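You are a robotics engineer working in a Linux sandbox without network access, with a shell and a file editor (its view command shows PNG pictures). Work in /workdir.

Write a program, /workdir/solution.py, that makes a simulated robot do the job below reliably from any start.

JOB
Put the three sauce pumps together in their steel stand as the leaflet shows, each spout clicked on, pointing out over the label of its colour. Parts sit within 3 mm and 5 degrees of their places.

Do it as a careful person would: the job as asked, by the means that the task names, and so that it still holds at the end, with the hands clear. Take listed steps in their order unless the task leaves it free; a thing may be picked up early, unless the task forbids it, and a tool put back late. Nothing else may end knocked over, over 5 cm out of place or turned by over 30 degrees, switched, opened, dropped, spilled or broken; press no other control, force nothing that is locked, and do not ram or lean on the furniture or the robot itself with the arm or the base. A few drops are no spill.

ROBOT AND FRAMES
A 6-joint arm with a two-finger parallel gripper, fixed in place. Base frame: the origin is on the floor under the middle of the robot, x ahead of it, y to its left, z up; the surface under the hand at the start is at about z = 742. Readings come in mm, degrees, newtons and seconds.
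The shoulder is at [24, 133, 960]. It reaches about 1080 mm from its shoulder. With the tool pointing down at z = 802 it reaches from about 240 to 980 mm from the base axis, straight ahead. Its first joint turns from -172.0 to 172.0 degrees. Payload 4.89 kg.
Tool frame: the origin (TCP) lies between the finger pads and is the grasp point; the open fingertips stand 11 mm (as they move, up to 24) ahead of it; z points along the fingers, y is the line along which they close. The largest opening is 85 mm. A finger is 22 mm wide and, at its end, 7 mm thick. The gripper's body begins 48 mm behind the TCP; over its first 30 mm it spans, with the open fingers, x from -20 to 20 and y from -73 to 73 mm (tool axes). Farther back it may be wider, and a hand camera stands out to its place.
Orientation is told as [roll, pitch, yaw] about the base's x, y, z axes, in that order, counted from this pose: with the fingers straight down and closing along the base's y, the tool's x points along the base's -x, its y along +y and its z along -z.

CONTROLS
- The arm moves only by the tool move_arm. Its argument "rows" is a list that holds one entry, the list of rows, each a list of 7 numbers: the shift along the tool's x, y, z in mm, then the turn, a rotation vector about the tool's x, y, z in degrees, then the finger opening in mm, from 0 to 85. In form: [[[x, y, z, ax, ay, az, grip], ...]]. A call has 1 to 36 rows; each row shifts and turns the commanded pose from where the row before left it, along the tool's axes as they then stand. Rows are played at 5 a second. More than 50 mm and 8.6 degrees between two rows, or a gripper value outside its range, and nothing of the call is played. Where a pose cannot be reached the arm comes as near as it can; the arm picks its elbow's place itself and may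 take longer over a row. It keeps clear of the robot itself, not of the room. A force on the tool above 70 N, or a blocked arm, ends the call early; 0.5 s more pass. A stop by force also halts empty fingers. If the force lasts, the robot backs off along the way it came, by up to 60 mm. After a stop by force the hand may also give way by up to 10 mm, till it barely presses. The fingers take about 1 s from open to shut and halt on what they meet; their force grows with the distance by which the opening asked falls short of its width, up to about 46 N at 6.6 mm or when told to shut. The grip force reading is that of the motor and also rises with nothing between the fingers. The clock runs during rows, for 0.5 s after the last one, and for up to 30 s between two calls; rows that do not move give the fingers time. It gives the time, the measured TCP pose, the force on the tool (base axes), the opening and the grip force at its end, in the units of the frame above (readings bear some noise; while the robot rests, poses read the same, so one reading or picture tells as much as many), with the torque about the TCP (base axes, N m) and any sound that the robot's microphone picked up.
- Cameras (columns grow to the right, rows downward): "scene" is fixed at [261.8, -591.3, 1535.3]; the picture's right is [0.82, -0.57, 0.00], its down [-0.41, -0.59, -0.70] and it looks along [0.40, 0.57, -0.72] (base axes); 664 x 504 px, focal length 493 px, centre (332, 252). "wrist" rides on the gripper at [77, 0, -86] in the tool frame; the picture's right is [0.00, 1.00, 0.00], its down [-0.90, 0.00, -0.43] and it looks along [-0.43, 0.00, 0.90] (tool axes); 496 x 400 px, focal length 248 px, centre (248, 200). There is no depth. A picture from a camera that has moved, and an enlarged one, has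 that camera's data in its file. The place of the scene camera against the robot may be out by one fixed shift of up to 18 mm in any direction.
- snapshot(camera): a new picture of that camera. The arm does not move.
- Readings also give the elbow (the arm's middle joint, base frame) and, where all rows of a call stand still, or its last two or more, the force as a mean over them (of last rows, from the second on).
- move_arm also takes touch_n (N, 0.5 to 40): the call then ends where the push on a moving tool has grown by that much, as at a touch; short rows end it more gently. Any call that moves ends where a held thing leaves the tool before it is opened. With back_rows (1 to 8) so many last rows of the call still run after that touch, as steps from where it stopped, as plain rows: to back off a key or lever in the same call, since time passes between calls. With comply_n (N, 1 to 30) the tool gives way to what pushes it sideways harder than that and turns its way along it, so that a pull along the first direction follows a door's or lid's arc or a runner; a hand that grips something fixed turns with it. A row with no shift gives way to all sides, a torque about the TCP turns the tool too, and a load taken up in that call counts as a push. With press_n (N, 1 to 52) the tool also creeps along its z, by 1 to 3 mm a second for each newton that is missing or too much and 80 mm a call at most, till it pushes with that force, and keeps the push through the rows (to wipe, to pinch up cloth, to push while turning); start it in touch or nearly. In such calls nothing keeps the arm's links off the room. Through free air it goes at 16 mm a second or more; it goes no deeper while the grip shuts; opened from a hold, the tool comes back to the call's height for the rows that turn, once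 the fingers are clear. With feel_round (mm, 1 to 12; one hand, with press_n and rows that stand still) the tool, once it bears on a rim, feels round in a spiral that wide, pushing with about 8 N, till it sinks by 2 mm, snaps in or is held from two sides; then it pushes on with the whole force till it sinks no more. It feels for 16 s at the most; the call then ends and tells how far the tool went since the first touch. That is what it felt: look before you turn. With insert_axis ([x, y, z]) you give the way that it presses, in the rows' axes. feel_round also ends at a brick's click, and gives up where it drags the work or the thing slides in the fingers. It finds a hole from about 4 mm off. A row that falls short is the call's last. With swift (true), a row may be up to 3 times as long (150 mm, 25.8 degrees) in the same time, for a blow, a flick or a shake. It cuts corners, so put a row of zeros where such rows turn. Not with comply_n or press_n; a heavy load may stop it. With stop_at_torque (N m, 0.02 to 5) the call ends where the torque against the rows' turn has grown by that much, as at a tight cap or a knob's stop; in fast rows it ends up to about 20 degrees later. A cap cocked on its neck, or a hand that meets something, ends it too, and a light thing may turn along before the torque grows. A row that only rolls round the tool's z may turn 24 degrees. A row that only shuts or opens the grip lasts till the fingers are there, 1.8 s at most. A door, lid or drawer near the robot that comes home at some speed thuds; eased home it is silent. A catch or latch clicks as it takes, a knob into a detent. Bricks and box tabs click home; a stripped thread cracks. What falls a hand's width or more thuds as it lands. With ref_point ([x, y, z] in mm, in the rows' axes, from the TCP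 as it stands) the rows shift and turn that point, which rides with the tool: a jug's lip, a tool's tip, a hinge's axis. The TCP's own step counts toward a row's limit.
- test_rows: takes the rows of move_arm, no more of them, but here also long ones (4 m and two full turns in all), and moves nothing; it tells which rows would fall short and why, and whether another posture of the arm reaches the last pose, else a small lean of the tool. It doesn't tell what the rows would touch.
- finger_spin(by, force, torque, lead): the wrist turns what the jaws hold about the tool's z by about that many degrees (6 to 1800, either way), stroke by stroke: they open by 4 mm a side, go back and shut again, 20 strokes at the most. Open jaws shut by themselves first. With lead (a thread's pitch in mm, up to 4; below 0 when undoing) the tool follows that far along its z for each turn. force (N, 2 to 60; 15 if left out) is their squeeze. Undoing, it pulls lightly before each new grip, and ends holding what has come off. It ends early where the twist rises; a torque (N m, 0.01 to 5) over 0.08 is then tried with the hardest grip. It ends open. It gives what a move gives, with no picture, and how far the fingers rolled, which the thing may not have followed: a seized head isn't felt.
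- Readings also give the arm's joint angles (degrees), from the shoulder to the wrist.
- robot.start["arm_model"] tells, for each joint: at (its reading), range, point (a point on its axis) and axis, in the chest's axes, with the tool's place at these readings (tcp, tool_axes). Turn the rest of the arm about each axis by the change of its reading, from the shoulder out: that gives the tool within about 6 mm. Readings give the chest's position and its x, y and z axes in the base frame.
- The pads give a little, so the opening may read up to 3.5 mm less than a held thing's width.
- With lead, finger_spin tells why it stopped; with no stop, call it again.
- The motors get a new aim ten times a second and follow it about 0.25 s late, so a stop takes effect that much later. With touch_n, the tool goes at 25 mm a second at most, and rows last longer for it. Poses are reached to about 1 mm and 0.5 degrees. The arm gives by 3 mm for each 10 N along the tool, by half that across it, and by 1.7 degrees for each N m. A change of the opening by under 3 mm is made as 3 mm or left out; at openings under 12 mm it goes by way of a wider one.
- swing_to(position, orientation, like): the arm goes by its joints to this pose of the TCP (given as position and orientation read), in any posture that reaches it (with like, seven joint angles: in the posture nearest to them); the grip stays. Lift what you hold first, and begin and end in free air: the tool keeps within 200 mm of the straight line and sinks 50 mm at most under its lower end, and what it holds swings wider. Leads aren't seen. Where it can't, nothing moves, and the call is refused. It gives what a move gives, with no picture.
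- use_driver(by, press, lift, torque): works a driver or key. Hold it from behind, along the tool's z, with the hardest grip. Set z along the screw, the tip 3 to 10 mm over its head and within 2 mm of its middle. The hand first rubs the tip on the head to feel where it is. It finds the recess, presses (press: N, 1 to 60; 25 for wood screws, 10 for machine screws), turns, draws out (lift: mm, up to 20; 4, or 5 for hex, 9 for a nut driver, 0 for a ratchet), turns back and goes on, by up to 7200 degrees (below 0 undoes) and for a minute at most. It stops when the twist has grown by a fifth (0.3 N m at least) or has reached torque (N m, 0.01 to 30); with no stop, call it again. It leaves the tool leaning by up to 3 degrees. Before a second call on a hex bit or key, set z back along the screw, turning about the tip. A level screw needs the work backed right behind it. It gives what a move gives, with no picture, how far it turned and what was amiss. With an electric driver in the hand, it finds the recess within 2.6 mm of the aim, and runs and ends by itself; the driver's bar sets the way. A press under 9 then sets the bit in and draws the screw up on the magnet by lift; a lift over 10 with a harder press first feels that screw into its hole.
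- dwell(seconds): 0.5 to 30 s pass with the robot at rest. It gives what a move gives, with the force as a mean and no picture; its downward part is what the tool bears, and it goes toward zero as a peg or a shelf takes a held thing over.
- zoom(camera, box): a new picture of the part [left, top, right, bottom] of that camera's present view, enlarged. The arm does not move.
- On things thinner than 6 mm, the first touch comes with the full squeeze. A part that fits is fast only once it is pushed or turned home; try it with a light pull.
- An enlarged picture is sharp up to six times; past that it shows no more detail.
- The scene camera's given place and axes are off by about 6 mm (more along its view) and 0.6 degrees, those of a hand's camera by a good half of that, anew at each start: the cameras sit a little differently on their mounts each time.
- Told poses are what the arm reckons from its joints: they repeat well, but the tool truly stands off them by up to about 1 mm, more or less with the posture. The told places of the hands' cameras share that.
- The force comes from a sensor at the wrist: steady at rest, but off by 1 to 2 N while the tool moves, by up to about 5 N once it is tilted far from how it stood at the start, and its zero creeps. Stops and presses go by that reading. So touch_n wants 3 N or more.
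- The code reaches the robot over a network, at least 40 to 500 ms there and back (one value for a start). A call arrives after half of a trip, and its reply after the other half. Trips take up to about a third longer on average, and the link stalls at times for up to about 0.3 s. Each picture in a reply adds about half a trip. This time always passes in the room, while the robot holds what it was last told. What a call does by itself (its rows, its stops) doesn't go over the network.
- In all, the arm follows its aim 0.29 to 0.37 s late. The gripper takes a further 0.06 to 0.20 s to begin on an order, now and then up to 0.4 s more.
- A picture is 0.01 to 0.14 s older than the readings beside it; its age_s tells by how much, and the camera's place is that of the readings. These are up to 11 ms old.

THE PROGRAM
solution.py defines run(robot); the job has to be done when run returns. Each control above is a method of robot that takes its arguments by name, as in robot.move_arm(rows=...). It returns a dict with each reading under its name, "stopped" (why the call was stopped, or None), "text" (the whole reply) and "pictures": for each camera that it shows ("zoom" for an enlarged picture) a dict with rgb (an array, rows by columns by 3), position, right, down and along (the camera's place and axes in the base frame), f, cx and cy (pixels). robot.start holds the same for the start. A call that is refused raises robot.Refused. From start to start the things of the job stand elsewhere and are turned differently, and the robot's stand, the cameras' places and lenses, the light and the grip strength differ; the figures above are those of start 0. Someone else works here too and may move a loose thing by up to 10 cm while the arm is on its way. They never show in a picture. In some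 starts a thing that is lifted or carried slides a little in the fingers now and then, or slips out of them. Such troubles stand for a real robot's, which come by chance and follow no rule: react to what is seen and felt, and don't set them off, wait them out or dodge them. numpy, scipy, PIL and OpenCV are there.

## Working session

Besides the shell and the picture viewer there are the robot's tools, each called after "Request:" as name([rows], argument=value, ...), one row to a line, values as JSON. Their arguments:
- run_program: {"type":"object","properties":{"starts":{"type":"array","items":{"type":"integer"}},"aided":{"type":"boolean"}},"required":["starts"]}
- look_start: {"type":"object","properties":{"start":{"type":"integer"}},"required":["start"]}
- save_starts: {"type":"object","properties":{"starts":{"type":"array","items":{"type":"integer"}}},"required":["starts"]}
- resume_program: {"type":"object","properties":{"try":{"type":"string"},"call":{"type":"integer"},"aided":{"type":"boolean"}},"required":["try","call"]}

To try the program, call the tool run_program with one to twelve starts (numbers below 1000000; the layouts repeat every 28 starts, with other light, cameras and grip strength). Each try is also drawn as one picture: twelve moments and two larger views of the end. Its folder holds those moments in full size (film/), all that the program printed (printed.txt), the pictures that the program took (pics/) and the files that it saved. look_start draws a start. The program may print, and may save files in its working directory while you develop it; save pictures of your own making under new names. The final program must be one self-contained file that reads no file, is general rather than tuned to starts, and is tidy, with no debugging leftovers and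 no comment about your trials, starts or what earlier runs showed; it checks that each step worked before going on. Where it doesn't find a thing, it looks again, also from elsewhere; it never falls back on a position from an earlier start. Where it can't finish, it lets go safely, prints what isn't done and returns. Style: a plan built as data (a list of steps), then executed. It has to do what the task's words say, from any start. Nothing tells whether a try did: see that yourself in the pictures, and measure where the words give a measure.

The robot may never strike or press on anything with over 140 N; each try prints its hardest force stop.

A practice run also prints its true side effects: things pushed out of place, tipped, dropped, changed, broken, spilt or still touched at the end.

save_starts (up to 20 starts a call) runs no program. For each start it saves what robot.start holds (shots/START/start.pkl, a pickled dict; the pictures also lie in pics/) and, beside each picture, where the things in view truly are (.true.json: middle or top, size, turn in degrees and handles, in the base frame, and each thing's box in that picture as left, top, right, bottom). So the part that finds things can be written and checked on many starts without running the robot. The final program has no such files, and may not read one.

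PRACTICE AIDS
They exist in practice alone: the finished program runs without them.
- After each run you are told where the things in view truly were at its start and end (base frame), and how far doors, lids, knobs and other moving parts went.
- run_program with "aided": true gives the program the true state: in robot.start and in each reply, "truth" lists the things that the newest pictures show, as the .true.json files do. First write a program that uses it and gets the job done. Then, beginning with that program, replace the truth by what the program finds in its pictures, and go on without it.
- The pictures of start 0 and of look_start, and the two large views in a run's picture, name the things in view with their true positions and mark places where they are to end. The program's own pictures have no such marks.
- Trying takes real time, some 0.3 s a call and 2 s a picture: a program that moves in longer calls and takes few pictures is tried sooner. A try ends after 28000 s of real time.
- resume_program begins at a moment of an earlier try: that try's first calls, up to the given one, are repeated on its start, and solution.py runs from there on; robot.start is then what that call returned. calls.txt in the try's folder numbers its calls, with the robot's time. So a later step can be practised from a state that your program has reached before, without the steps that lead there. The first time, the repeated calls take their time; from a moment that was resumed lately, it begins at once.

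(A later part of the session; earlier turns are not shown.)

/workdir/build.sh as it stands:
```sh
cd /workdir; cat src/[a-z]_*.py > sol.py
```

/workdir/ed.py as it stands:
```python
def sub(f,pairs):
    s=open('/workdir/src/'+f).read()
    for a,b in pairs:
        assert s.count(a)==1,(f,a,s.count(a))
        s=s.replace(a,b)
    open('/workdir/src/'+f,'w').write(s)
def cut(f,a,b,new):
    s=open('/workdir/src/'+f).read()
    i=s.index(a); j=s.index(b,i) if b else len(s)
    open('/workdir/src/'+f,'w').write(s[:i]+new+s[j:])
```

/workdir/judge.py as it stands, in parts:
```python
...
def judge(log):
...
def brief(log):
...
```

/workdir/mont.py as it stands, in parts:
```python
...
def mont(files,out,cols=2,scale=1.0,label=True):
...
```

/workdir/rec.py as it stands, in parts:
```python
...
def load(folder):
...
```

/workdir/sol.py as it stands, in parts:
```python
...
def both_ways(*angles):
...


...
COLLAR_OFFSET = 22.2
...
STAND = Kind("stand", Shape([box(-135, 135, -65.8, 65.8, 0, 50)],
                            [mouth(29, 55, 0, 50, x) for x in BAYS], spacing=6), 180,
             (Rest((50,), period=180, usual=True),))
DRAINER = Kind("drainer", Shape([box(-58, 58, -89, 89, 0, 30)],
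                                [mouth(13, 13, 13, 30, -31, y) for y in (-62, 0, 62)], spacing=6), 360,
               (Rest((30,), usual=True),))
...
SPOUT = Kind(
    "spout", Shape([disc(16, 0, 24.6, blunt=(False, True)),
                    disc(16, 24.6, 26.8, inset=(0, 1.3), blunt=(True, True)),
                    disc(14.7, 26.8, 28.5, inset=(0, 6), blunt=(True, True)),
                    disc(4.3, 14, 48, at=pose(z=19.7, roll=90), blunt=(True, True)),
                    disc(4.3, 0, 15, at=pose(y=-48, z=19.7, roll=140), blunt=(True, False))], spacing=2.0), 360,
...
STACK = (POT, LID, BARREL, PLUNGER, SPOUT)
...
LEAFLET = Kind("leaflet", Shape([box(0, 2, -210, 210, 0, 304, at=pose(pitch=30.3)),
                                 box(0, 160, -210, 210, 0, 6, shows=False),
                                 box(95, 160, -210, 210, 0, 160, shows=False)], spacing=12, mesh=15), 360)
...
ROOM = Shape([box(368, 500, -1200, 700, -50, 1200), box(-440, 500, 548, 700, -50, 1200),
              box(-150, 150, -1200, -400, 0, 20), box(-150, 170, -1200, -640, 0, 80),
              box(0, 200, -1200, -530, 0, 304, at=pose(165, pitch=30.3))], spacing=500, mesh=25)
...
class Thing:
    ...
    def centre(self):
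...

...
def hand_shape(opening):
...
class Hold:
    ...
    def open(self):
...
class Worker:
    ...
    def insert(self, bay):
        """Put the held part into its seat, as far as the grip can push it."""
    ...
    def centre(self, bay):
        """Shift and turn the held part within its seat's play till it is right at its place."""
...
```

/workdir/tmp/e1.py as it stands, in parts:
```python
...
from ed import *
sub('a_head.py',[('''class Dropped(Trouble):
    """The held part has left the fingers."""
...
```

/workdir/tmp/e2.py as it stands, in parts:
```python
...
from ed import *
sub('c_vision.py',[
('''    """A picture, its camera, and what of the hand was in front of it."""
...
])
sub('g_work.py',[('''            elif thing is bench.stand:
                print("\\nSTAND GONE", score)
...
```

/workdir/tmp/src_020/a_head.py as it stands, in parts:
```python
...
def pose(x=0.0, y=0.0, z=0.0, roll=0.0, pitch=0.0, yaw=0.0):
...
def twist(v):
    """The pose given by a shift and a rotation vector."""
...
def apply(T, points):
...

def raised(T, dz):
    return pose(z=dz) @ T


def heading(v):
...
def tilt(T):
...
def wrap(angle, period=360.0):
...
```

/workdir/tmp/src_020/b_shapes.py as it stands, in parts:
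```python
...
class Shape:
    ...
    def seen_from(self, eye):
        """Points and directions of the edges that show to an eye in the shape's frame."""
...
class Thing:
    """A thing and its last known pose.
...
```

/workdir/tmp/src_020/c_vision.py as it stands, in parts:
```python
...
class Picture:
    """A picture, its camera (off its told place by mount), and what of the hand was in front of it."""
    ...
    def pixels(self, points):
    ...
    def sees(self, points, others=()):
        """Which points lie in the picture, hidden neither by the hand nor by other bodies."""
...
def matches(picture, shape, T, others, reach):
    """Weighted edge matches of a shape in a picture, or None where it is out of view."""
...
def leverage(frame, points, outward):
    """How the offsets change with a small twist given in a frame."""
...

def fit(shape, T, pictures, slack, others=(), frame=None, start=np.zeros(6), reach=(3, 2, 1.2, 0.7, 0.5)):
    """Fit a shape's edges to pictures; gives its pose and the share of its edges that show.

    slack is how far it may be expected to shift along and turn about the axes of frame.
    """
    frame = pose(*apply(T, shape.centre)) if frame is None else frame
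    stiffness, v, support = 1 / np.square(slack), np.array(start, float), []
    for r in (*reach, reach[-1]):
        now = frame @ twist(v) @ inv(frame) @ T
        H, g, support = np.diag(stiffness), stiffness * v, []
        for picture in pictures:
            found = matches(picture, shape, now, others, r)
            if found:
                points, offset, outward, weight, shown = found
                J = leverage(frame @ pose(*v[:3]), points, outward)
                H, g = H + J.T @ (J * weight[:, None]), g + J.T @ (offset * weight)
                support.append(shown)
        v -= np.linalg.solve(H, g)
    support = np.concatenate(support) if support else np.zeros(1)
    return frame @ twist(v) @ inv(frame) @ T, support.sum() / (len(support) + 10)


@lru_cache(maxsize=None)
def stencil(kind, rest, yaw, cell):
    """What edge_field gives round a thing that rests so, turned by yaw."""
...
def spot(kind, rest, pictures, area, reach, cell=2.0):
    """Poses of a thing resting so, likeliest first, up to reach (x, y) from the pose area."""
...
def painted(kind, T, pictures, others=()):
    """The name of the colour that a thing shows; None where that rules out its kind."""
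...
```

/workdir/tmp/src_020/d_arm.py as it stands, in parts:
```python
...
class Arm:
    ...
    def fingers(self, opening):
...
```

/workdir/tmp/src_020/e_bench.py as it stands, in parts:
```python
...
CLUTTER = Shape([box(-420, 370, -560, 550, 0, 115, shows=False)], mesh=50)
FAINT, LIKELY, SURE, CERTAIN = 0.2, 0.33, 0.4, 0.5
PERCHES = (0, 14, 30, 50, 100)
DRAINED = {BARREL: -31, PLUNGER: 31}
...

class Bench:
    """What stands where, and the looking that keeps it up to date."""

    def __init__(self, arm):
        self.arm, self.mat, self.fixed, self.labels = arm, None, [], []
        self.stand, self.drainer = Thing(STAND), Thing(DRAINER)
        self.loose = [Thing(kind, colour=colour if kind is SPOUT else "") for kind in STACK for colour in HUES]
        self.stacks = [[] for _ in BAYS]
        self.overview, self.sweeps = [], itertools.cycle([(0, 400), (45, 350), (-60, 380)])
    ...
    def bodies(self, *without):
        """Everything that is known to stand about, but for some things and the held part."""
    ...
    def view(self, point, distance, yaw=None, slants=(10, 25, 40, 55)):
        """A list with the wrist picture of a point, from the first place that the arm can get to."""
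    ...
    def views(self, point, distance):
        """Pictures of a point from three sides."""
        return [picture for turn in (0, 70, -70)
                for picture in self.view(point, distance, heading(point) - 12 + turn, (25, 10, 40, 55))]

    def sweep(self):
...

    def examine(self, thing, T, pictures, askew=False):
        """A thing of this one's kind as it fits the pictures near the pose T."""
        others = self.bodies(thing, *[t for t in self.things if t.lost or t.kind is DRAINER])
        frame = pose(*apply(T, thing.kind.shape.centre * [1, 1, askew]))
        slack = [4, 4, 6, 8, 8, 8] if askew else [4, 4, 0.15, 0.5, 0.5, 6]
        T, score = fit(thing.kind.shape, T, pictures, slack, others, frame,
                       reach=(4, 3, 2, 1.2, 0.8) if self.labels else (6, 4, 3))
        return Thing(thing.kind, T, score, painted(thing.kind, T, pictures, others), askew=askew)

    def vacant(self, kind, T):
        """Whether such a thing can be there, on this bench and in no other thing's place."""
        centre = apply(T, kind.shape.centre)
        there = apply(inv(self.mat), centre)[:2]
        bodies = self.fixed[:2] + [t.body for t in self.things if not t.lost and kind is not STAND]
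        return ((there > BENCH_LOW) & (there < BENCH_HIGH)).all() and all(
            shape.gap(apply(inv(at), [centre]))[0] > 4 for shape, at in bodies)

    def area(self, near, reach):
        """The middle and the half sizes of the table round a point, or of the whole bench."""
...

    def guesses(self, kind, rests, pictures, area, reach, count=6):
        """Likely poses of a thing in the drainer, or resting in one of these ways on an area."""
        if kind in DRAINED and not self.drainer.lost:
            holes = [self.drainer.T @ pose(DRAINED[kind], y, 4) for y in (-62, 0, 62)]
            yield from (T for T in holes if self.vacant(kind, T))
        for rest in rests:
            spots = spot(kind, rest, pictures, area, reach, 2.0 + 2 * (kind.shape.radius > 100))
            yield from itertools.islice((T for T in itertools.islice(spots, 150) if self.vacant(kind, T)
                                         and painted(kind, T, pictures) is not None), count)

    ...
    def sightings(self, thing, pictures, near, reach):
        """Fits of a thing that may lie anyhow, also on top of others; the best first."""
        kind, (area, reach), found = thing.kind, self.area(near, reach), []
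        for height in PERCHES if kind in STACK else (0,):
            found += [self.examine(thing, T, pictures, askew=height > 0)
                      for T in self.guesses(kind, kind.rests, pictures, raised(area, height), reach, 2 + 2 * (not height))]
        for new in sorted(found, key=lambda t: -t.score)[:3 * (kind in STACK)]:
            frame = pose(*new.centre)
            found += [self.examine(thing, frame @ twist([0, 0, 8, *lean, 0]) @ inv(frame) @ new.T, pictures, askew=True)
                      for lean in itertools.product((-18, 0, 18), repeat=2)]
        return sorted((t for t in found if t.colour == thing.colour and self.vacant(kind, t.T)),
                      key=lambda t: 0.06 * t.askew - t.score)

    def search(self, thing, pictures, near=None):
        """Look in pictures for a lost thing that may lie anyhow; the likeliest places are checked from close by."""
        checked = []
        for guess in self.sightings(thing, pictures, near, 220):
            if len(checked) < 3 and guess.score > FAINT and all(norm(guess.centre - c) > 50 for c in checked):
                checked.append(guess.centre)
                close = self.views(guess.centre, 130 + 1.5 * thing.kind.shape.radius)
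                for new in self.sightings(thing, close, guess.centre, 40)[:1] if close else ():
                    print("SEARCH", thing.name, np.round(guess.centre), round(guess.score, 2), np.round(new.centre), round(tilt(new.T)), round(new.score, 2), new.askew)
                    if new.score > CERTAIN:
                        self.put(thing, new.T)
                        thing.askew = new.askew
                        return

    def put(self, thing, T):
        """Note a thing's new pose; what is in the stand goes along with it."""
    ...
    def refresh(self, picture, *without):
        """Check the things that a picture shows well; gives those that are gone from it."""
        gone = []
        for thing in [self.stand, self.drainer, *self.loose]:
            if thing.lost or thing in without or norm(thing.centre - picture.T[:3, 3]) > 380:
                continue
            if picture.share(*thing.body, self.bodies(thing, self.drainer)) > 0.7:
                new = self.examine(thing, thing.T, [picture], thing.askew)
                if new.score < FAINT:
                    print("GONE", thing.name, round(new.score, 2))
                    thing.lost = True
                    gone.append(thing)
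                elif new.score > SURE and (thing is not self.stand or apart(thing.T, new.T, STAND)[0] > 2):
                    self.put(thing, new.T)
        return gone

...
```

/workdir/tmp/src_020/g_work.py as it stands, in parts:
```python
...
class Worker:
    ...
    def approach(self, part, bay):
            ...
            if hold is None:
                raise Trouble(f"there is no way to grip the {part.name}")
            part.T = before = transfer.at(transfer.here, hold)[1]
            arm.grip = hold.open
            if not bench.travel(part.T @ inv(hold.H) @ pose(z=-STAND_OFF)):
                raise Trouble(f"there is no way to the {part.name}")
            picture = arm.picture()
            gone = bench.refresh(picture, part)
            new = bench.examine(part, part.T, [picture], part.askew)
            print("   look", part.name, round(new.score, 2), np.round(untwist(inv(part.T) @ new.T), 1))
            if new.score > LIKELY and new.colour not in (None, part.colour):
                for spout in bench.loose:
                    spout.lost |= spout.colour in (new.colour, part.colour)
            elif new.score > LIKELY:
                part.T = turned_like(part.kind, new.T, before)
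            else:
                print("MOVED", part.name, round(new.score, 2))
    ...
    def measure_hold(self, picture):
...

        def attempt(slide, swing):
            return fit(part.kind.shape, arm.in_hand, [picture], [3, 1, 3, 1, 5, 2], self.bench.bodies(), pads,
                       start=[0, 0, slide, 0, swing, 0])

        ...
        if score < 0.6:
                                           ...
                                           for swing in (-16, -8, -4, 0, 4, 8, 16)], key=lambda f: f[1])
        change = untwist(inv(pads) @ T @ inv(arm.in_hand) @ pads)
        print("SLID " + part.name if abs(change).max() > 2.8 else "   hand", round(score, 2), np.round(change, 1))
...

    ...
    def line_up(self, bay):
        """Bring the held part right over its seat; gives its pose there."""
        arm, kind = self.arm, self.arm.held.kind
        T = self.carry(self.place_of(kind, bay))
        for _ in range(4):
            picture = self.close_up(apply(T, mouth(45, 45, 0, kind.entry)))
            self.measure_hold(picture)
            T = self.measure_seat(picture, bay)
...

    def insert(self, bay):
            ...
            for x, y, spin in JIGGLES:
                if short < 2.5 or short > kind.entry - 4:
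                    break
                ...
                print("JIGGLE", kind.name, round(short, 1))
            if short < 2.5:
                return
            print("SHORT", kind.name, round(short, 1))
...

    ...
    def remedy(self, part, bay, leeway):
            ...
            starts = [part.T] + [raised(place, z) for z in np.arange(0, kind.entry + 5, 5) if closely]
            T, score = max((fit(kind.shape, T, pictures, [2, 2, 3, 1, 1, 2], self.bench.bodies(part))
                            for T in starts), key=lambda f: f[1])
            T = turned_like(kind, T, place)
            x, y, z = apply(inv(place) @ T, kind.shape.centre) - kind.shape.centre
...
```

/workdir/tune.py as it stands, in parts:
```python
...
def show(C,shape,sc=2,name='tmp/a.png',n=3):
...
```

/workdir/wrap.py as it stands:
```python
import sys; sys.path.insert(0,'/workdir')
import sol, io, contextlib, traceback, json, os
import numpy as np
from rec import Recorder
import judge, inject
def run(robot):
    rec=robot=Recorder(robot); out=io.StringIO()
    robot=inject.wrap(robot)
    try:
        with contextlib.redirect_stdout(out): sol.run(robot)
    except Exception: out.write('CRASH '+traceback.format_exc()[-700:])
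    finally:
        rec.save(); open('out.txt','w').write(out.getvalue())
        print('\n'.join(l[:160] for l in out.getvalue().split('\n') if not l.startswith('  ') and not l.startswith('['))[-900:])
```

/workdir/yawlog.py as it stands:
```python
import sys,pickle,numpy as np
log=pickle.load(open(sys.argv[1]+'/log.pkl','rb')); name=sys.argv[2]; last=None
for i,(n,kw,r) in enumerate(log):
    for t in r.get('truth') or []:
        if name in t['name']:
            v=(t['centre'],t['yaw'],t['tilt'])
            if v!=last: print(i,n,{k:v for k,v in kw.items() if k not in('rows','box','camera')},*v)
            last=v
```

```bash
cd /workdir && python - <<'E'
import sys; sys.path.insert(0,'/workdir')
from ed import *
cut('c_vision.py','def fit(shape','@lru_cache(maxsize=None)\ndef stencil','''def fit(shape, T, pictures, slack, others=(), frame=None, reach=(3, 2, 1.2, 0.7, 0.5)):
    """Fit a shape's edges to pictures; gives its pose and the share of its edges that show.

    slack is how far it may be expected to shift along and turn about the axes of frame.
    """
    frame = pose(*apply(T, shape.centre)) if frame is None else frame
    stiffness, v, support = 1 / np.square(slack), np.zeros(6), []
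    for r in (*reach, reach[-1]):
        now = nudged(T, frame, v)
        H, g, support = np.diag(stiffness), stiffness * v, []
        for picture in pictures:
            found = matches(picture, shape, now, others, r)
            if found:
                points, offset, outward, weight, shown = found
                J = leverage(frame @ pose(*v[:3]), points, outward)
                H, g = H + J.T @ (J * weight[:, None]), g + J.T @ (offset * weight)
                support.append(shown)
        v -= np.linalg.solve(H, g)
    support = np.concatenate(support) if support else np.zeros(1)
    return nudged(T, frame, v), support.sum() / (len(support) + 10)


def best_fit(shape, T, pictures, slack, others, frame, reach=(3, 2, 1.2, 0.7, 0.5)):
    """Like fit, but it starts anew a few steps aside along each free axis, as long as that helps."""
    steps = [k * step for step in np.diag([3.5, 3.5, 3.5, 5, 5, 4.5])[np.array(slack) >= 2]
             for k in both_ways(1, 2)]
    best = fit(shape, T, pictures, slack, others, frame, reach)
    for _ in range(3):
        other = max((fit(shape, nudged(best[0], frame, step), pictures, slack, others, frame, reach)
                     for step in steps), key=lambda f: f[1])
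        if other[1] < best[1] + 0.03:
            break
        best = other
    return best


''')
sub('a_head.py',[('''def raised(T, dz):''','''def nudged(T, frame, v):
    """T after a twist that is given in a frame."""
    return frame @ twist(v) @ inv(frame) @ T


def raised(T, dz):''')])
E
sh build.sh; cat > t13.py <<'E'
from sol import *
import sol,pickle,sys,time
np.set_printoptions(suppress=True,precision=1,linewidth=180)
K={k.name:k for k in (STAND,DRAINER,LEAFLET,*STACK)}
def pic(p): return Picture(p['data'],pose(),p['white'],(hand_shape(p['opening']),p['handT']))
MID={'lid':[0,COLLAR_OFFSET,13.5],'spout':[0,-22.6,14]}
def err(d,T):
    k=K[d['kind']]; c=apply(T,MID.get(d['kind'],k.shape.centre))
    tr=[t for t in d['truth'] if t['name'].split()[-1]==d['kind'] and norm(np.array(t['centre'])-c)<15]
    if not tr: return None
    t=tr[0]
    return np.r_[c-t['centre'],wrap(heading(T[:,0])-t['yaw'],180) if k.period else 0,tilt(T)-t['tilt'] if t['tilt']<20 else 0]
if __name__=='__main__':
    D=sum([pickle.load(open(f,'rb')) for f in sys.argv[1:]],[]); R={}
    for d in D:
        if d['who']=='grip': continue
        k=K[d['kind']]; P=[pic(p) for p in d['pics']]; o=[(K[n].shape,t) for n,t in d['others']]
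        fr=d['frame'] if d['frame'] is not None else pose(*d['T'][:3,3]+[0,0,k.shape.centre[2]])
        slack=list(d['slack'])
        if d['who']=='measure_hold': slack[5]=4
        if d['who']=='remedy': slack[5]=4
        t0=time.time(); T,s=best_fit(k.shape,d['T'],P,slack,o,fr,**{a:b for a,b in d['kw'].items() if a=='reach'}); dt=time.time()-t0
        e0,e1=err(d,d['result'][0]),err(d,T)
        if e0 is None or e1 is None: continue
        R.setdefault((d['who'],d['kind']),[]).append(np.r_[e0,e1,dt])
        if abs(s-d['result'][1])>0.025 or abs(e1[3])>2.2: print(d['run'][-2:],d['i'],d['who'],d['kind'],round(d['result'][1],2),e0,'->',round(s,2),e1)
    for k,v in sorted(R.items()):
        v=np.array(v); print(k,len(v),np.sqrt((v[:,:5]**2).mean(0)),np.sqrt((v[:,5:10]**2).mean(0)),v[:,10].mean().round(1))
E
OMP_NUM_THREADS=1 timeout 580 python t13.py tmp/c0.pkl tmp/c1.pkl
```

```text
18 135 approach barrel 0.66 [ 0.4 -1.5  1.3  0.   0.5] -> 0.7 [ 0.6 -1.8  1.3  0.   0.9]
18 197 approach plunger 0.44 [-0.6 -0.6  0.2  0.   0.4] -> 0.47 [-0.7 -0.5  0.2  0.   0.5]
18 263 measure_hold spout 0.59 [ 1.2  0.5 -1.2  0.8  0.3] -> 0.66 [-0.4  0.5  1.4  0.9  2.7]
18 288 approach spout 0.52 [-1.1 -2.   0.8  4.  -2.9] -> 0.64 [-0.9 -0.4  0.7 -0.1 -2.9]
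18 295 measure_hold spout 0.46 [-2.  -2.5 -1.   6.2 -0.7] -> 0.61 [-0.4 -1.  -0.6  0.5 -1.6]
18 297 measure_hold spout 0.5 [-1.7 -3.  -0.6  6.5  1.7] -> 0.63 [-0.2 -0.9 -0.3 -0.   1.6]
18 305 remedy spout 0.55 [-2.1 -2.5 -2.4  6.2  0.4] -> 0.73 [-0.4 -0.9 -2.5  0.1  0.4]
18 322 remedy spout 0.39 [-2.1 -2.9 -1.3  5.2  0.4] -> 0.56 [-0.2 -1.6 -1.2 -0.7  0.8]
19 245 measure_hold spout 0.55 [-0.8 -3.3  0.1  8.4  1.2] -> 0.71 [-1.2  0.1  0.9 -0.1  1.4]
19 247 measure_hold spout 0.56 [-0.7 -3.2  0.5  9.3 -0.5] -> 0.72 [-0.5  0.5  0.8 -0.1 -0.8]
19 255 remedy spout 0.65 [-1.2 -3.3  0.5  9.6  0.3] -> 0.8 [-0.7  0.6  0.4 -0.2  0.7]
19 301 remedy spout 0.6 [ 0.6 -3.4 -2.   9.   1.1] -> 0.77 [ 0.1  0.3 -2.1 -0.2  0.6]
24 147 approach barrel 0.59 [-0.1 -0.5 -0.7  0.   0.5] -> 0.65 [-0.3 -0.5 -0.6  0.   0.8]
24 197 approach plunger 0.61 [ 0.3 -1.1 -0.2  0.   0.4] -> 0.66 [ 0.6 -1.  -0.2  0.   0.2]
21 201 approach barrel 0.28 [-2.6 -5.3  1.6  0.   0. ] -> 0.76 [ 1.5 -0.8  1.6  0.   0. ]
21 452 measure_hold spout 0.68 [-0.9  0.5  1.1 -0.6  1.9] -> 0.72 [-0.9  0.5  1.6 -0.6  2.8]
('approach', 'barrel') 17 [1.2 1.5 1.  0.  0.3] [1.1 0.8 1.  0.  0.4] 0.3
('approach', 'lid') 16 [1.  0.5 0.9 0.4 0.4] [1.  0.5 0.9 0.4 0.4] 0.3
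('approach', 'plunger') 15 [0.8 0.7 0.2 0.  0.4] [0.8 0.7 0.2 0.  0.4] 0.4
('approach', 'pot') 16 [0.8 0.6 0.3 0.4 0.4] [0.8 0.6 0.3 0.4 0.4] 0.3
('approach', 'spout') 18 [0.7 0.8 0.6 1.  0.9] [0.7 0.7 0.6 0.3 0.9] 0.3
('measure_hold', 'barrel') 20 [0.7 0.7 0.9 0.  0.4] [0.7 0.7 0.9 0.  0.4] 0.4
('measure_hold', 'lid') 16 [0.6 0.8 1.  0.5 0.4] [0.6 0.8 1.  0.5 0.4] 0.5
('measure_hold', 'plunger') 17 [0.5 0.8 1.  0.  0.4] [0.5 0.8 1.  0.  0.4] 0.7
('measure_hold', 'pot') 17 [0.6 1.  0.7 0.4 0.4] [0.6 1.  0.7 0.4 0.4] 0.5
('measure_hold', 'spout') 21 [0.8 1.5 1.  3.4 1. ] [0.6 0.7 1.  0.6 1.3] 0.7
('remedy', 'barrel') 15 [0.5 0.8 0.8 0.  0.4] [0.5 0.8 0.8 0.  0.4] 0.3
('remedy', 'lid') 15 [0.7 0.7 0.9 0.4 0.4] [0.7 0.7 0.9 0.4 0.4] 0.5
('remedy', 'plunger') 15 [0.7 0.8 1.1 0.  0.3] [0.7 0.8 1.1 0.  0.3] 0.6
('remedy', 'pot') 15 [0.6 0.7 0.5 0.4 0.3] [0.6 0.7 0.5 0.4 0.3] 0.5
('remedy', 'spout') 40 [0.8 1.2 1.2 2.5 0.7] [0.7 0.7 1.2 0.4 0.7] 0.7
```

```bash
cd /workdir && grep -n -m1 -B3 -A32 "MOVED barrel" runs/020_start21/out.txt | cut -c1-150; python yawlog.py runs/020_start21 "barrel" | awk '$NF>30' | awk '!s[$(NF-4) $(NF-3) $(NF-1)]++' | head
```

```text
82-STOPOVER barrel 87 86 25
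83-   hand 0.74 [-0.2  0.   0.7  0.  -0.3 -0.1]
84-   look barrel 0.28 [ 0.1  0.8  1.7  0.4 -0.  -0. ]
85:MOVED barrel 0.28
86-SEARCH barrel [574. 435. 763.] 0.39 [562. 416. 804.] 88 0.32 True
87-SEARCH barrel [713. 509. 855.] 0.28 [685. 525. 757.] 87 0.14 False
88-SEARCH barrel [782. 520. 810.] 0.21 [797. 524. 757.] 86 0.12 False
89-SEARCH barrel [572. 435. 763.] 0.38 [565. 422. 786.] 88 0.33 True
90-SEARCH barrel [706. 509. 855.] 0.23 [684. 532. 798.] 84 0.18 True
91-SEARCH barrel [784. 520. 809.] 0.22 [802. 525. 757.] 87 0.12 False
92-SEARCH barrel [575. 438. 757.] 0.28 [564. 433. 756.] 87 0.33 False
93-SEARCH barrel [610. -38. 893.] 0.33 [620.  -7. 795.] 180 0.28 False
94-SEARCH barrel [ 714. -235.  800.] 0.21 [ 674. -236.  756.] 87 0.25 False
95-SEARCH barrel [573. 435. 765.] 0.38 [553. 425. 787.] 89 0.29 True
96-SEARCH barrel [ 441. -301.  796.] 0.3 [ 479. -308.  757.] 86 0.14 False
97-SEARCH barrel [ 649. -274.  796.] 0.25 [ 677. -247.  767.] 90 0.24 True
98-Trouble (fit the barrel of pump 3): a barrel isn't to be seen.
99-SEARCH barrel [573. 435. 763.] 0.4 [572. 436. 757.] 87 0.24 False
100-SEARCH barrel [708. 509. 855.] 0.3 [684. 525. 757.] 87 0.14 False
101-SEARCH barrel [532. 458. 827.] 0.21 [570. 429. 756.] 87 0.56 False
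102-   look barrel 0.78 [ 0.1  0.4  1.9 -0.1 -0.  -0. ]
103-   barrel [572. 428. 756.] lean 63
104-   round 0.78 [ 0.  -0.  -0.3 -0.1  0.1 -0. ]   grip 36.0 [ 0.   0.   0.1 -0.   0.  -0.2] [3.  0.7 1. ]
105-   hand 0.79 [ 0.1  0.2  0.7  0.2 -2.1 -0.1]
106-   support stand 0.84 [-0.5 -0.4 -0.1];   support lid 0.87 [-0.5  0.9  0. ]; off 2.5
107-   lower 0.4 [-0.8  0.4  0.3] [ 2.6 -0.4]
108-   centre [-2.8  0.7] 0.0 [-0.8  0.4  0.3]   centre [-0.1 -0. ] 0.0 [-0.7  0.8 -0.3]
109-   sits barrel 0.88 [-0.2 -0.5  0.2] [ 0.2 -0.2 -0. ]
110-   look plunger 0.61 [ 0.7  0.3  0.  -0.3 -0.1 -0.2]
111-   plunger [ 713. -297.  798.] lean 0
112-   round 0.66 [-0.1  0.6  0.   0.3  0.4 -0.2]   grip 25.5 [-0.1 -0.6 -0.5 -0.  -0.2  0. ] [-0.4  0.   0. ]
113-   hand 0.82 [ 0.3 -0.5 -0.5 -0.8  0.1  0. ]
114-   support stand 0.89 [0.9 0.2 0. ];   support barrel 0.83 [ 0.2 -0.1 -0. ]; off 2.6
115-   lower 54.6 [-0.6 -0.5 -1.3] [0.3 0.1]
116-   push 0.4 [ 0.2 -0.7  5.3] 
117-   centre [-0.7  1.4] 0.0 [ 0.2 -0.7  5.3]   centre [0.4 0.4] 0.0 [ 0.7 -1.1  1.9]
0 start {} [940.0, -417.0, 756.0] -101.0 87
193 move_arm {'touch_n': 15} [940.0, -417.0, 791.0] -102.0 86
194 move_arm {} [571.0, 425.0, 780.0] -113.0 86
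196 move_arm {} [568.0, 423.0, 778.0] -114.0 86
197 move_arm {'touch_n': 5} [568.0, 423.0, 756.0] -113.0 86
198 move_arm {} [571.0, 429.0, 755.0] -116.0 86
```

```bash
cd /workdir && python - <<'E'
import pickle,numpy as np
from mont import mont
S=pickle.load(open('tmp/c1.pkl.search','rb'))
for k,d in enumerate(S): print(k,d['i'],len(d['pics']),None if d['near'] is None else np.round(d['near']),d['reach'],end=' | ')
mont([p['data']['rgb'][:,:,::-1].copy() for k in (0,1) for p in S[k]['pics']],'tmp/m.png',3,0.8)
E
```

```text
0 53 3 [877. 249. 771.] 220 | 1 59 3 [902. 265. 786.] 40 | 2 135 3 [537. 204. 771.] 220 | 3 141 3 [521. 193. 754.] 40 | 4 207 3 [567. 424. 771.] 220 | 5 213 3 [574. 435. 763.] 40 | 6 217 2 [713. 509. 855.] 40 | 7 221 2 [782. 520. 810.] 40 | 8 227 3 [567. 424. 771.] 220 | 9 233 3 [572. 435. 763.] 40 | 10 237 2 [706. 509. 855.] 40 | 11 241 2 [784. 520. 809.] 40 | 12 257 8 None 220 | 13 263 3 [575. 438. 757.] 40 | 14 269 3 [610. -38. 893.] 40 | 15 275 3 [ 714. -235.  800.] 40 | 16 291 8 None 220 | 17 297 3 [573. 435. 765.] 40 | 18 303 3 [ 441. -301.  796.] 40 | 19 309 3 [ 649. -274.  796.] 40 | 20 315 3 [567. 424. 771.] 220 | 21 321 3 [573. 435. 763.] 40 | 22 325 2 [708. 509. 855.] 40 | 23 331 3 [532. 458. 827.] 40 | 
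```

View /workdir/tmp/m.png

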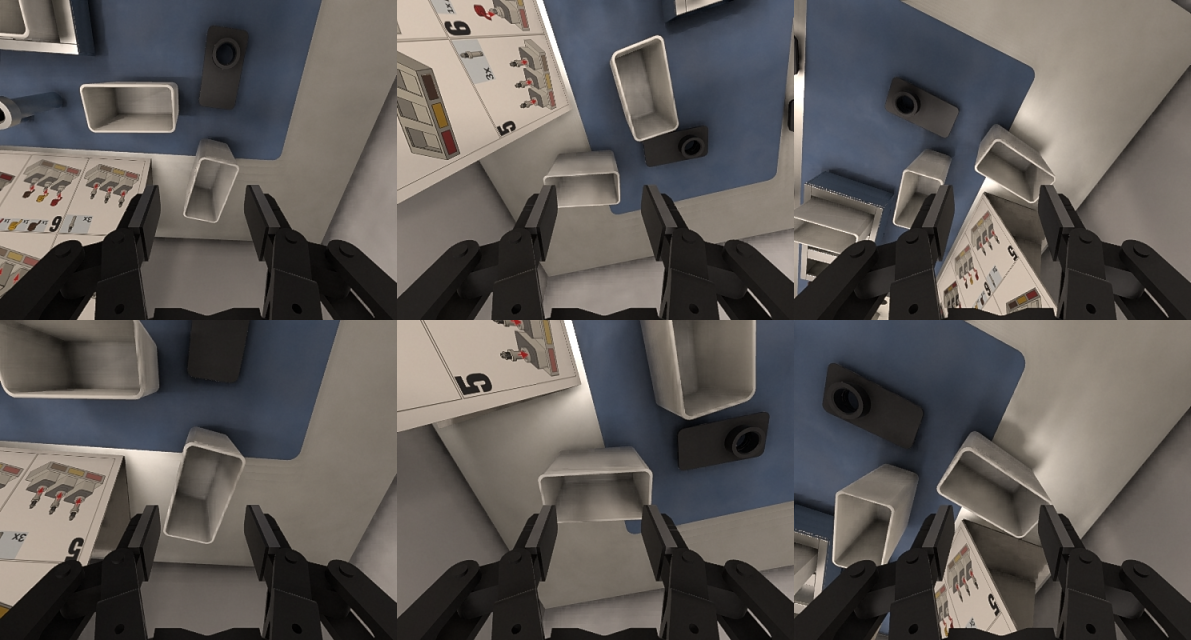

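```bash
cd /workdir && cat > t14.py <<'E'
from t13 import *
from mont import mont
class FakeArm: held=None
def bench(d):
    b=Bench(FakeArm()); b.mat=d['mat']; b.fixed=[(ROOM,d['fixed'][0]),(LEAFLET.shape,d['fixed'][1])]; b.labels=['a']
    T=[Thing(K[n],t,colour=c,lost=l) for n,c,t,l,_ in d['things']]
    b.stand,b.drainer,b.loose=T[0],T[1],T[2:]
    return b,[t for t,x in zip(T,d['things']) if x[4]][0]
def draw(p,k,T,im,col):
    pts=apply(T,k.shape.seen_from(apply(inv(T),p.T[:3,3]))[0]); pts=pts[p.sees(pts)]
    for u,v in p.pixels(pts): cv2.circle(im,(int(round(u)),int(round(v))),0,col,-1)
if __name__=='__main__':
    S=pickle.load(open(sys.argv[1],'rb')); ims=[]
    for n in map(int,sys.argv[2:]):
        d=S[n]; b,th=bench(d); P=[pic(p) for p in d['pics']]; t0=time.time()
        r=b.sightings(th,P,d['near'],d['reach'])
        print(n,d['kind'],'%.0fs'%(time.time()-t0),[(*np.round(t.centre).astype(int).tolist(),round(tilt(t.T)),round(float(t.score),2),int(t.askew)) for t in r[:2]],'TRUE',[(t['centre'],t['tilt']) for t in d['truth'] if t['name'].split()[-1]==d['kind'] and (d['near'] is None or norm(np.array(t['centre'])-d['near'])<250)])
        for p in P[:3]:
            im=p.rgb[:,:,::-1].astype('uint8').copy()
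            if r: draw(p,th.kind,r[0].T,im,(0,255,0))
            ims.append(im[:300])
    mont(ims[:9],'tmp/m.png',3,0.85)
E
sed -i 's/frame @ twist(\[0, 0, 8, \*lean, 0\]) @ inv(frame) @ new.T/nudged(new.T, frame, [0, 0, 8, *lean, 0])/' src/e_bench.py; sh build.sh; python t14.py tmp/c1.pkl.search 4 5
```

```text
4 barrel 7s [(574, 435, 763, 96, 0.39, 1), (574, 435, 763, 95, 0.38, 1)] TRUE [([571.0, 429.0, 755.0], 86)]
5 barrel 4s [(562, 416, 804, 88, 0.32, 1), (573, 436, 756, 87, 0.25, 0)] TRUE [([571.0, 429.0, 755.0], 86)]
```

View /workdir/tmp/m.png

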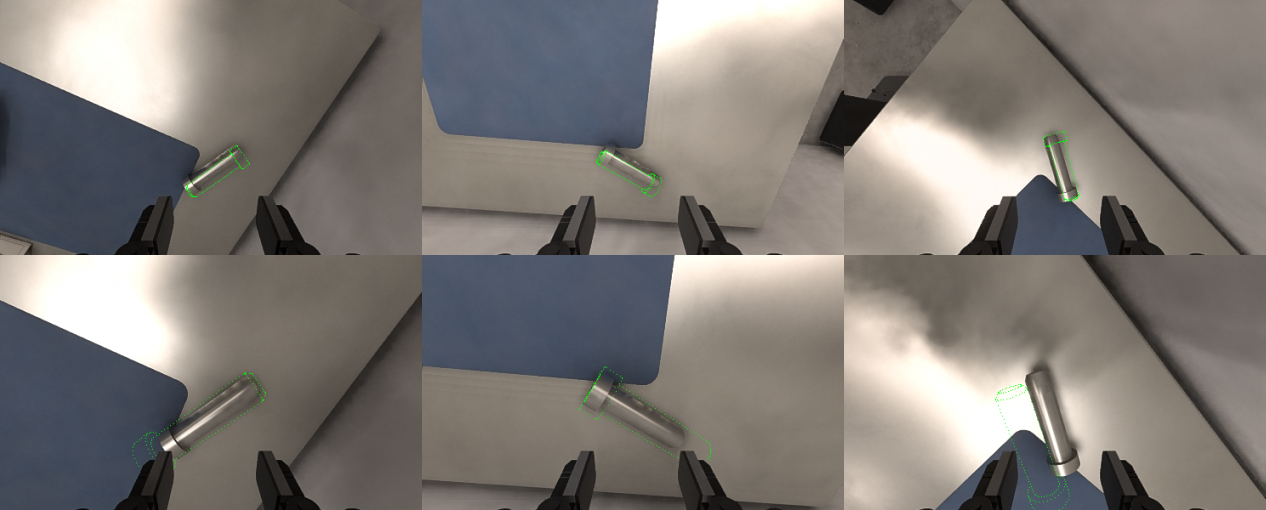

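```bash
cd /workdir && cat > tmp/e3.py <<'E'
import sys; sys.path.insert(0,'/workdir')
from ed import *
cut('e_bench.py','    def examine(self','    def vacant(self','''    def examine(self, thing, T, pictures, askew=False, fitter=fit):
        """A thing of this one's kind as it fits the pictures near the pose T."""
        others = self.bodies(thing, *[t for t in self.things if t.lost or t.kind is DRAINER])
        frame = pose(*apply(T, thing.kind.shape.centre * [1, 1, askew or tilt(T) > 45]))
        slack = [4, 4, 6, 8, 8, 8] if askew else [4, 4, 0.15, 0.5, 0.5, 6]
        T, score = fitter(thing.kind.shape, T, pictures, slack, others, frame,
                          reach=(4, 3, 2, 1.2, 0.8) if self.labels else (6, 4, 3))
        return Thing(thing.kind, T, score, painted(thing.kind, T, pictures, others), askew=askew)

''')
cut('e_bench.py','    def guesses(self','    def search(self','''    def guesses(self, kind, rests, pictures, area, reach, count):
        """Likely poses of a thing in the drainer, or resting in one of these ways on an area."""
        if kind in DRAINED and not self.drainer.lost:
            holes = [self.drainer.T @ pose(DRAINED[kind], y, 4) for y in (-62, 0, 62)]
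            yield from (T for T in holes if self.vacant(kind, T))
        for rest in rests:
            spots = itertools.islice(spot(kind, rest, pictures, area, reach, 2.0 + 2 * (kind is STAND)), 150)
            for T in itertools.islice((T for T in spots if self.vacant(kind, T)
                                       and painted(kind, T, pictures) is not None), count):
                yield T
                if rest.period == 360 and kind is not SPOUT:
                    yield nudged(T, pose(*apply(T, kind.shape.centre)), [0, 0, 0, 0, 0, 180])

    def flat_fits(self, thing, rests, pictures, near, reach):
        """Fits of a thing that rests on the table; those that lie on their side get a second look."""
        found = [self.examine(thing, T, pictures)
                 for T in self.guesses(thing.kind, rests, pictures, *self.area(near, reach), 6)]
        lying = best_first(t for t in found if abs(tilt(t.T) - 90) < 45 and t.score > FAINT / 2)
        return found + [self.examine(thing, t.T, pictures, fitter=best_fit) for t in lying[:4]]

    def discover(self, kinds, pictures, near=None, least=LIKELY):
        """Look in pictures for lost things of these kinds that rest as usual, near a point or anywhere."""
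        lost = [t for t in self.things if t.lost and t.kind in kinds]
        found = [new for kind, thing in {t.kind: t for t in lost}.items()
                 for new in self.flat_fits(thing, [r for r in kind.rests if r.usual], pictures, near, 140)]
        for new in best_first(found):
            like = [t for t in lost if t.lost and t.kind is new.kind and t.colour == new.colour]
            if like and new.score > least and self.vacant(new.kind, new.T):
                thing = min(like, key=lambda t: 1e3 if t.T is None else norm(t.centre - new.centre))
                self.put(thing, new.T)
                thing.score, thing.askew = new.score, False

    def sightings(self, thing, pictures, near, reach):
        """Fits of a thing that may lie anyhow, also on top of others or leaning on them; the best first."""
        kind, (area, size) = thing.kind, self.area(near, reach)
        found = self.flat_fits(thing, kind.rests, pictures, near, reach)
        if kind in STACK and max((t.score for t in found), default=0) < 0.7:
            found += [self.examine(thing, T, pictures, True) for height in PERCHES
                      for T in self.guesses(kind, kind.rests, pictures, raised(area, height), size, 2)]
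            found += [self.examine(thing, nudged(t.T, pose(*t.centre), [0, 0, 8, *lean, 0]), pictures, True)
                      for t in best_first(found)[:3] for lean in itertools.product((-18, 0, 18), repeat=2)]
            found += [self.examine(thing, t.T, pictures, True, best_fit) for t in best_first(found)[:2]]
        return best_first(t for t in found if t.colour == thing.colour and self.vacant(kind, t.T))

''')
sub('e_bench.py',[('PERCHES = (0, 14, 30, 50, 100)','PERCHES = (14, 30, 50, 100)'),
('''class Bench:''','''def best_first(things):
    """Fits in the order of their scores; one that is askew has to be clearly better."""
    return sorted(things, key=lambda t: 0.06 * t.askew - t.score)


class Bench:'''),
('''        """Pictures of a point from three sides."""
        return [picture for turn in (0, 70, -70)
                for picture in self.view(point, distance, heading(point) - 12 + turn, (25, 10, 40, 55))]
''','''        """Pictures from three sides in which a point shows well clear of the fingers."""
        return [picture for yaw in heading(point) + np.array([-12, 58, -82])
                for picture in self.view(point + apply(pose(yaw=yaw), [0.2 * distance, 0, 0]), distance, yaw,
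                                         (30, 15, 42, 55))]
'''),
('''                new = self.examine(thing, thing.T, [picture], thing.askew)
''','''                new = self.examine(thing, thing.T, [picture], thing.askew)
                if new.score < FAINT:
                    new = self.examine(thing, thing.T, [picture], thing.askew, best_fit)
'''),
])
cut('g_work.py','''
        def attempt(slide''','        change = untwist','''        T, score = best_fit(part.kind.shape, arm.in_hand, [picture], [3, 1, 3, 1, 3, 4], self.bench.bodies(), pads)
''')
sub('g_work.py',[('bench.examine(part, part.T, [picture], part.askew)','bench.examine(part, part.T, [picture], part.askew, best_fit)'),
('''            T, score = max((fit(kind.shape, T, pictures, [2, 2, 3, 1, 1, 2], self.bench.bodies(part))
                            for T in starts), key=lambda f: f[1])
''','''            slack, others = [2, 2, 3, 1, 1, 4], self.bench.bodies(part)
            T, _ = max((fit(kind.shape, T, pictures, slack, others) for T in starts), key=lambda f: f[1])
            T, score = best_fit(kind.shape, T, pictures, slack, others, T @ pose(z=kind.shape.centre[2]))
'''),
])
E
python tmp/e3.py; sh build.sh; OMP_NUM_THREADS=1 python t14.py tmp/c1.pkl.search 4 5 8 9 12 13 17 21 23 0 1 2 3 6 14 | cut -c1-200
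```

```text
4 barrel 17s [(571, 429, 757, 87, 0.48, 0), (570, 429, 756, 87, 0.51, 1)] TRUE [([571.0, 429.0, 755.0], 86)]
5 barrel 16s [(570, 429, 756, 87, 0.63, 0), (570, 429, 757, 87, 0.6, 0)] TRUE [([571.0, 429.0, 755.0], 86)]
8 barrel 19s [(570, 429, 757, 87, 0.49, 0), (570, 429, 757, 87, 0.48, 0)] TRUE [([571.0, 429.0, 755.0], 86)]
9 barrel 16s [(570, 429, 756, 87, 0.59, 0), (570, 429, 756, 86, 0.62, 1)] TRUE [([571.0, 429.0, 755.0], 86)]
12 barrel 54s [(571, 429, 757, 86, 0.48, 0), (890, -204, 757, 86, 0.34, 0)] TRUE [([571.0, 429.0, 755.0], 86), ([642.0, -50.0, 819.0], 0), ([642.0, 36.0, 819.0], 0)]
13 barrel 17s [(570, 429, 756, 87, 0.63, 0), (570, 429, 756, 87, 0.63, 0)] TRUE [([571.0, 429.0, 755.0], 86)]
17 barrel 17s [(570, 429, 756, 87, 0.6, 0), (570, 429, 756, 87, 0.6, 0)] TRUE [([571.0, 429.0, 755.0], 86)]
21 barrel 15s [(570, 429, 756, 87, 0.59, 0), (570, 429, 756, 87, 0.58, 0)] TRUE [([571.0, 429.0, 755.0], 86)]
23 barrel 12s [(570, 429, 757, 87, 0.56, 0), (570, 429, 757, 87, 0.56, 0)] TRUE [([571.0, 429.0, 755.0], 86)]
0 pot 11s [(902, 265, 786, 1, 0.77, 0), (902, 265, 786, 179, 0.57, 0)] TRUE [([788.0, 156.0, 786.0], 0), ([903.0, 265.0, 786.0], 1)]
1 pot 8s [(902, 265, 786, 1, 0.85, 0), (902, 265, 786, 180, 0.54, 0)] TRUE [([788.0, 156.0, 786.0], 0), ([903.0, 265.0, 786.0], 1)]
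2 lid 2s [(521, 193, 754, 0, 0.86, 0), (522, 193, 754, 0, 0.57, 0)] TRUE [([523.0, 192.0, 754.0], 1), ([665.0, 36.0, 846.0], 0)]
3 lid 1s [(522, 193, 754, 1, 0.83, 0), (522, 193, 754, 1, 0.54, 0)] TRUE [([523.0, 192.0, 754.0], 1), ([665.0, 36.0, 846.0], 0)]
6 barrel 9s [(750, 525, 757, 86, 0.14, 0), (750, 525, 757, 86, 0.14, 0)] TRUE [([571.0, 429.0, 755.0], 86)]
14 barrel 14s [(620, -7, 795, 180, 0.28, 0), (620, -7, 797, 179, 0.3, 1)] TRUE [([642.0, -50.0, 819.0], 0), ([642.0, 36.0, 819.0], 0)]
```

```bash
cd /workdir && sed -i 's/FAINT, LIKELY, SURE, CERTAIN = 0.2, 0.33, 0.4, 0.5/FAINT, LIKELY, SURE = 0.2, 0.33, 0.4/; s/new.score > CERTAIN/new.score > SURE/' src/e_bench.py; sh build.sh; grep -m1 -B6 -A16 "JIGGLE" runs/020_start19/out.txt | cut -c1-130;  python - <<'E'
import pickle,numpy as np
log=pickle.load(open('/workdir/runs/020_start19/log.pkl','rb'))
for i,(n,kw,r) in enumerate(log):
    if 140<i<200 and n=='move_arm':
        b=[(t['centre'],t['tilt']) for t in r.get('truth') or [] if 'barrel' in t['name'] and np.hypot(*(np.array(t['centre'])-r['position'])[:2])<15]
        l=[(t['centre'],t['tilt']) for t in r.get('truth') or [] if 'lid' in t['name'] and np.hypot(*(np.array(t['centre'])-r['position'])[:2])<35]
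        if b and l and r['position'][2]<900: print(i,r['position'],r['ft_force'],b,l)
E
```

```text
   look barrel 0.7 [ 0.1  0.6  0.   0.2  0.2 -0.4]
   barrel [826. -60. 796.] lean 0
   round 0.73 [ 0.3 -0.5  0.  -0.1 -0.1  0.1]   grip 35.2 [ 0.1  0.3  0.2 -0.3  0.  -0.4] [0.7 0.1 0.4]
   hand 0.85 [-0.2  0.5 -0.7  0.4 -0.2 -0.1]
   support stand 0.87 [ 0.1 -0.8 -0.1];   support lid 0.8 [0.3 0.2 0.1]; off 2.5
   lower 3.7 [0.9 0.4 1. ] [0.6 1.3]
JIGGLE barrel 3.3
JIGGLE barrel 3.4
JIGGLE barrel 3.4
JIGGLE barrel 3.6
JIGGLE barrel 3.2
JIGGLE barrel 3.4
SHORT barrel 3.4
   hand 0.84 [ 0.7 -0.2  2.7 -0.1  0.3 -0. ]
   support stand 0.83 [-0.  -0.3 -0.1];   support lid 0.78 [-1.5 -1.1 -0. ]; off 3.8
   hand 0.84 [-0.6 -0.1  0.3  0.   0.  -0. ]
   support stand 0.85 [ 0.3  0.3 -0. ];   support lid 0.81 [-0.  -0.1  0. ]; off 0.6
   lower 0.3 [ 0.8 -0.7  0.7] [ 1.  -2.3]
   centre [1.3 0.7] 0.0 [ 0.8 -0.7  0.7]   centre [1.3 0.1] -0.0 [ 0.3 -0.7  0.2]   centre [-0.9  0.5] 0.0 [-0.1 -0.8 -0.7]   cent
   sits barrel 0.85 [-0.8 -0.5  0.4] [ 0.2 -0.4 -0. ]
   look barrel 0.83 [ 1.1 -0.3 -0.  -0.2 -0.2 -0.1]
   barrel [ 414. -159.  796.] lean 0
   round 0.9 [ 0.2 -0.2 -0.  -0.  -0.  -0.7]   grip 35.2 [-0.3 -0.6  0.3  0.3 -0.1 -0.2] [0.2 0.2 0.1]
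143 [647.1, -12.1, 887.6] [0.8, -0.7, 0.7] [([648.0, -12.0, 819.0], 0)] [([670.0, -12.0, 846.0], 0)]
144 [647.3, -11.3, 887.7] [0.3, -0.7, 0.2] [([648.0, -11.0, 819.0], 0)] [([670.0, -12.0, 846.0], 0)]
145 [649.3, -11.6, 887.6] [-0.1, -0.8, -0.7] [([650.0, -12.0, 819.0], 0)] [([671.0, -12.0, 846.0], 0)]
146 [648.3, -11.0, 888.4] [-0.1, -0.4, -0.8] [([649.0, -11.0, 820.0], 0)] [([671.0, -12.0, 846.0], 0)]
147 [648.3, -11.0, 888.2] [0.3, -0.1, 0.1] [([649.0, -11.0, 819.0], 0)] [([671.0, -12.0, 846.0], 0)]
162 [647.3, -97.9, 885.3] [0.4, -0.4, 1.1] [([648.0, -98.0, 819.0], 0)] [([670.0, -99.0, 846.0], 0)]
163 [646.5, -97.2, 885.3] [0.5, -0.5, 0.5] [([648.0, -98.0, 819.0], 0)] [([670.0, -99.0, 846.0], 0)]
164 [646.5, -97.2, 885.3] [0.3, 0.1, 0.2] [([648.0, -98.0, 819.0], 0)] [([670.0, -99.0, 846.0], 0)]
177 [643.5, -181.2, 889.2] [-0.3, 0.4, 0.4] [([648.0, -184.0, 819.0], 0)] [([670.0, -184.0, 846.0], 0)]
178 [642.6, -180.7, 889.0] [-0.2, -0.4, 0.3] [([647.0, -183.0, 819.0], 0)] [([670.0, -184.0, 846.0], 0)]
179 [642.6, -180.7, 889.0] [-0.2, 0.2, 0.4] [([647.0, -183.0, 819.0], 0)] [([670.0, -184.0, 846.0], 0)]
193 [649.5, -11.7, 899.9] [-3.1, 0.7, 20.2] [([650.0, -11.0, 819.0], 0)] [([672.0, -12.0, 846.0], 0)]
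195 [648.0, -11.7, 899.8] [2.0, 0.0, 3.9] [([648.0, -12.0, 819.0], 0)] [([671.0, -12.0, 846.0], 0)]
196 [647.5, -11.4, 899.8] [1.7, -1.2, 2.9] [([648.0, -11.0, 819.0], 0)] [([670.0, -12.0, 846.0], 0)]
197 [647.7, -11.3, 899.0] [0.5, -0.1, -0.1] [([648.0, -11.0, 819.0], 0)] [([670.0, -12.0, 846.0], 0)]
```

```bash
cd /workdir && python - <<'E'
import sys; sys.path.insert(0,'/workdir')
from ed import *
sub('g_work.py',[('''        arm, kind = self.arm, self.arm.held.kind
        for _ in range(3):
            T = self.line_up(bay)
''','''        arm, kind = self.arm, self.arm.held.kind
        home = min(4.5, 0.36 * kind.entry)
        for _ in range(3):
            T = self.line_up(bay)
'''),('if short < 2.5 or short >','if short < home or short >'),('            if short < 2.5:\n','            if short < home:\n')])
s=open('wrap.py').read()
s=s.replace("[-900:])","[-700:]); print(judge.brief(rec.log))")
open('wrap.py','w').write(s)
E
sh build.sh; cp wrap.py solution.py
```

```text
(no output)
```

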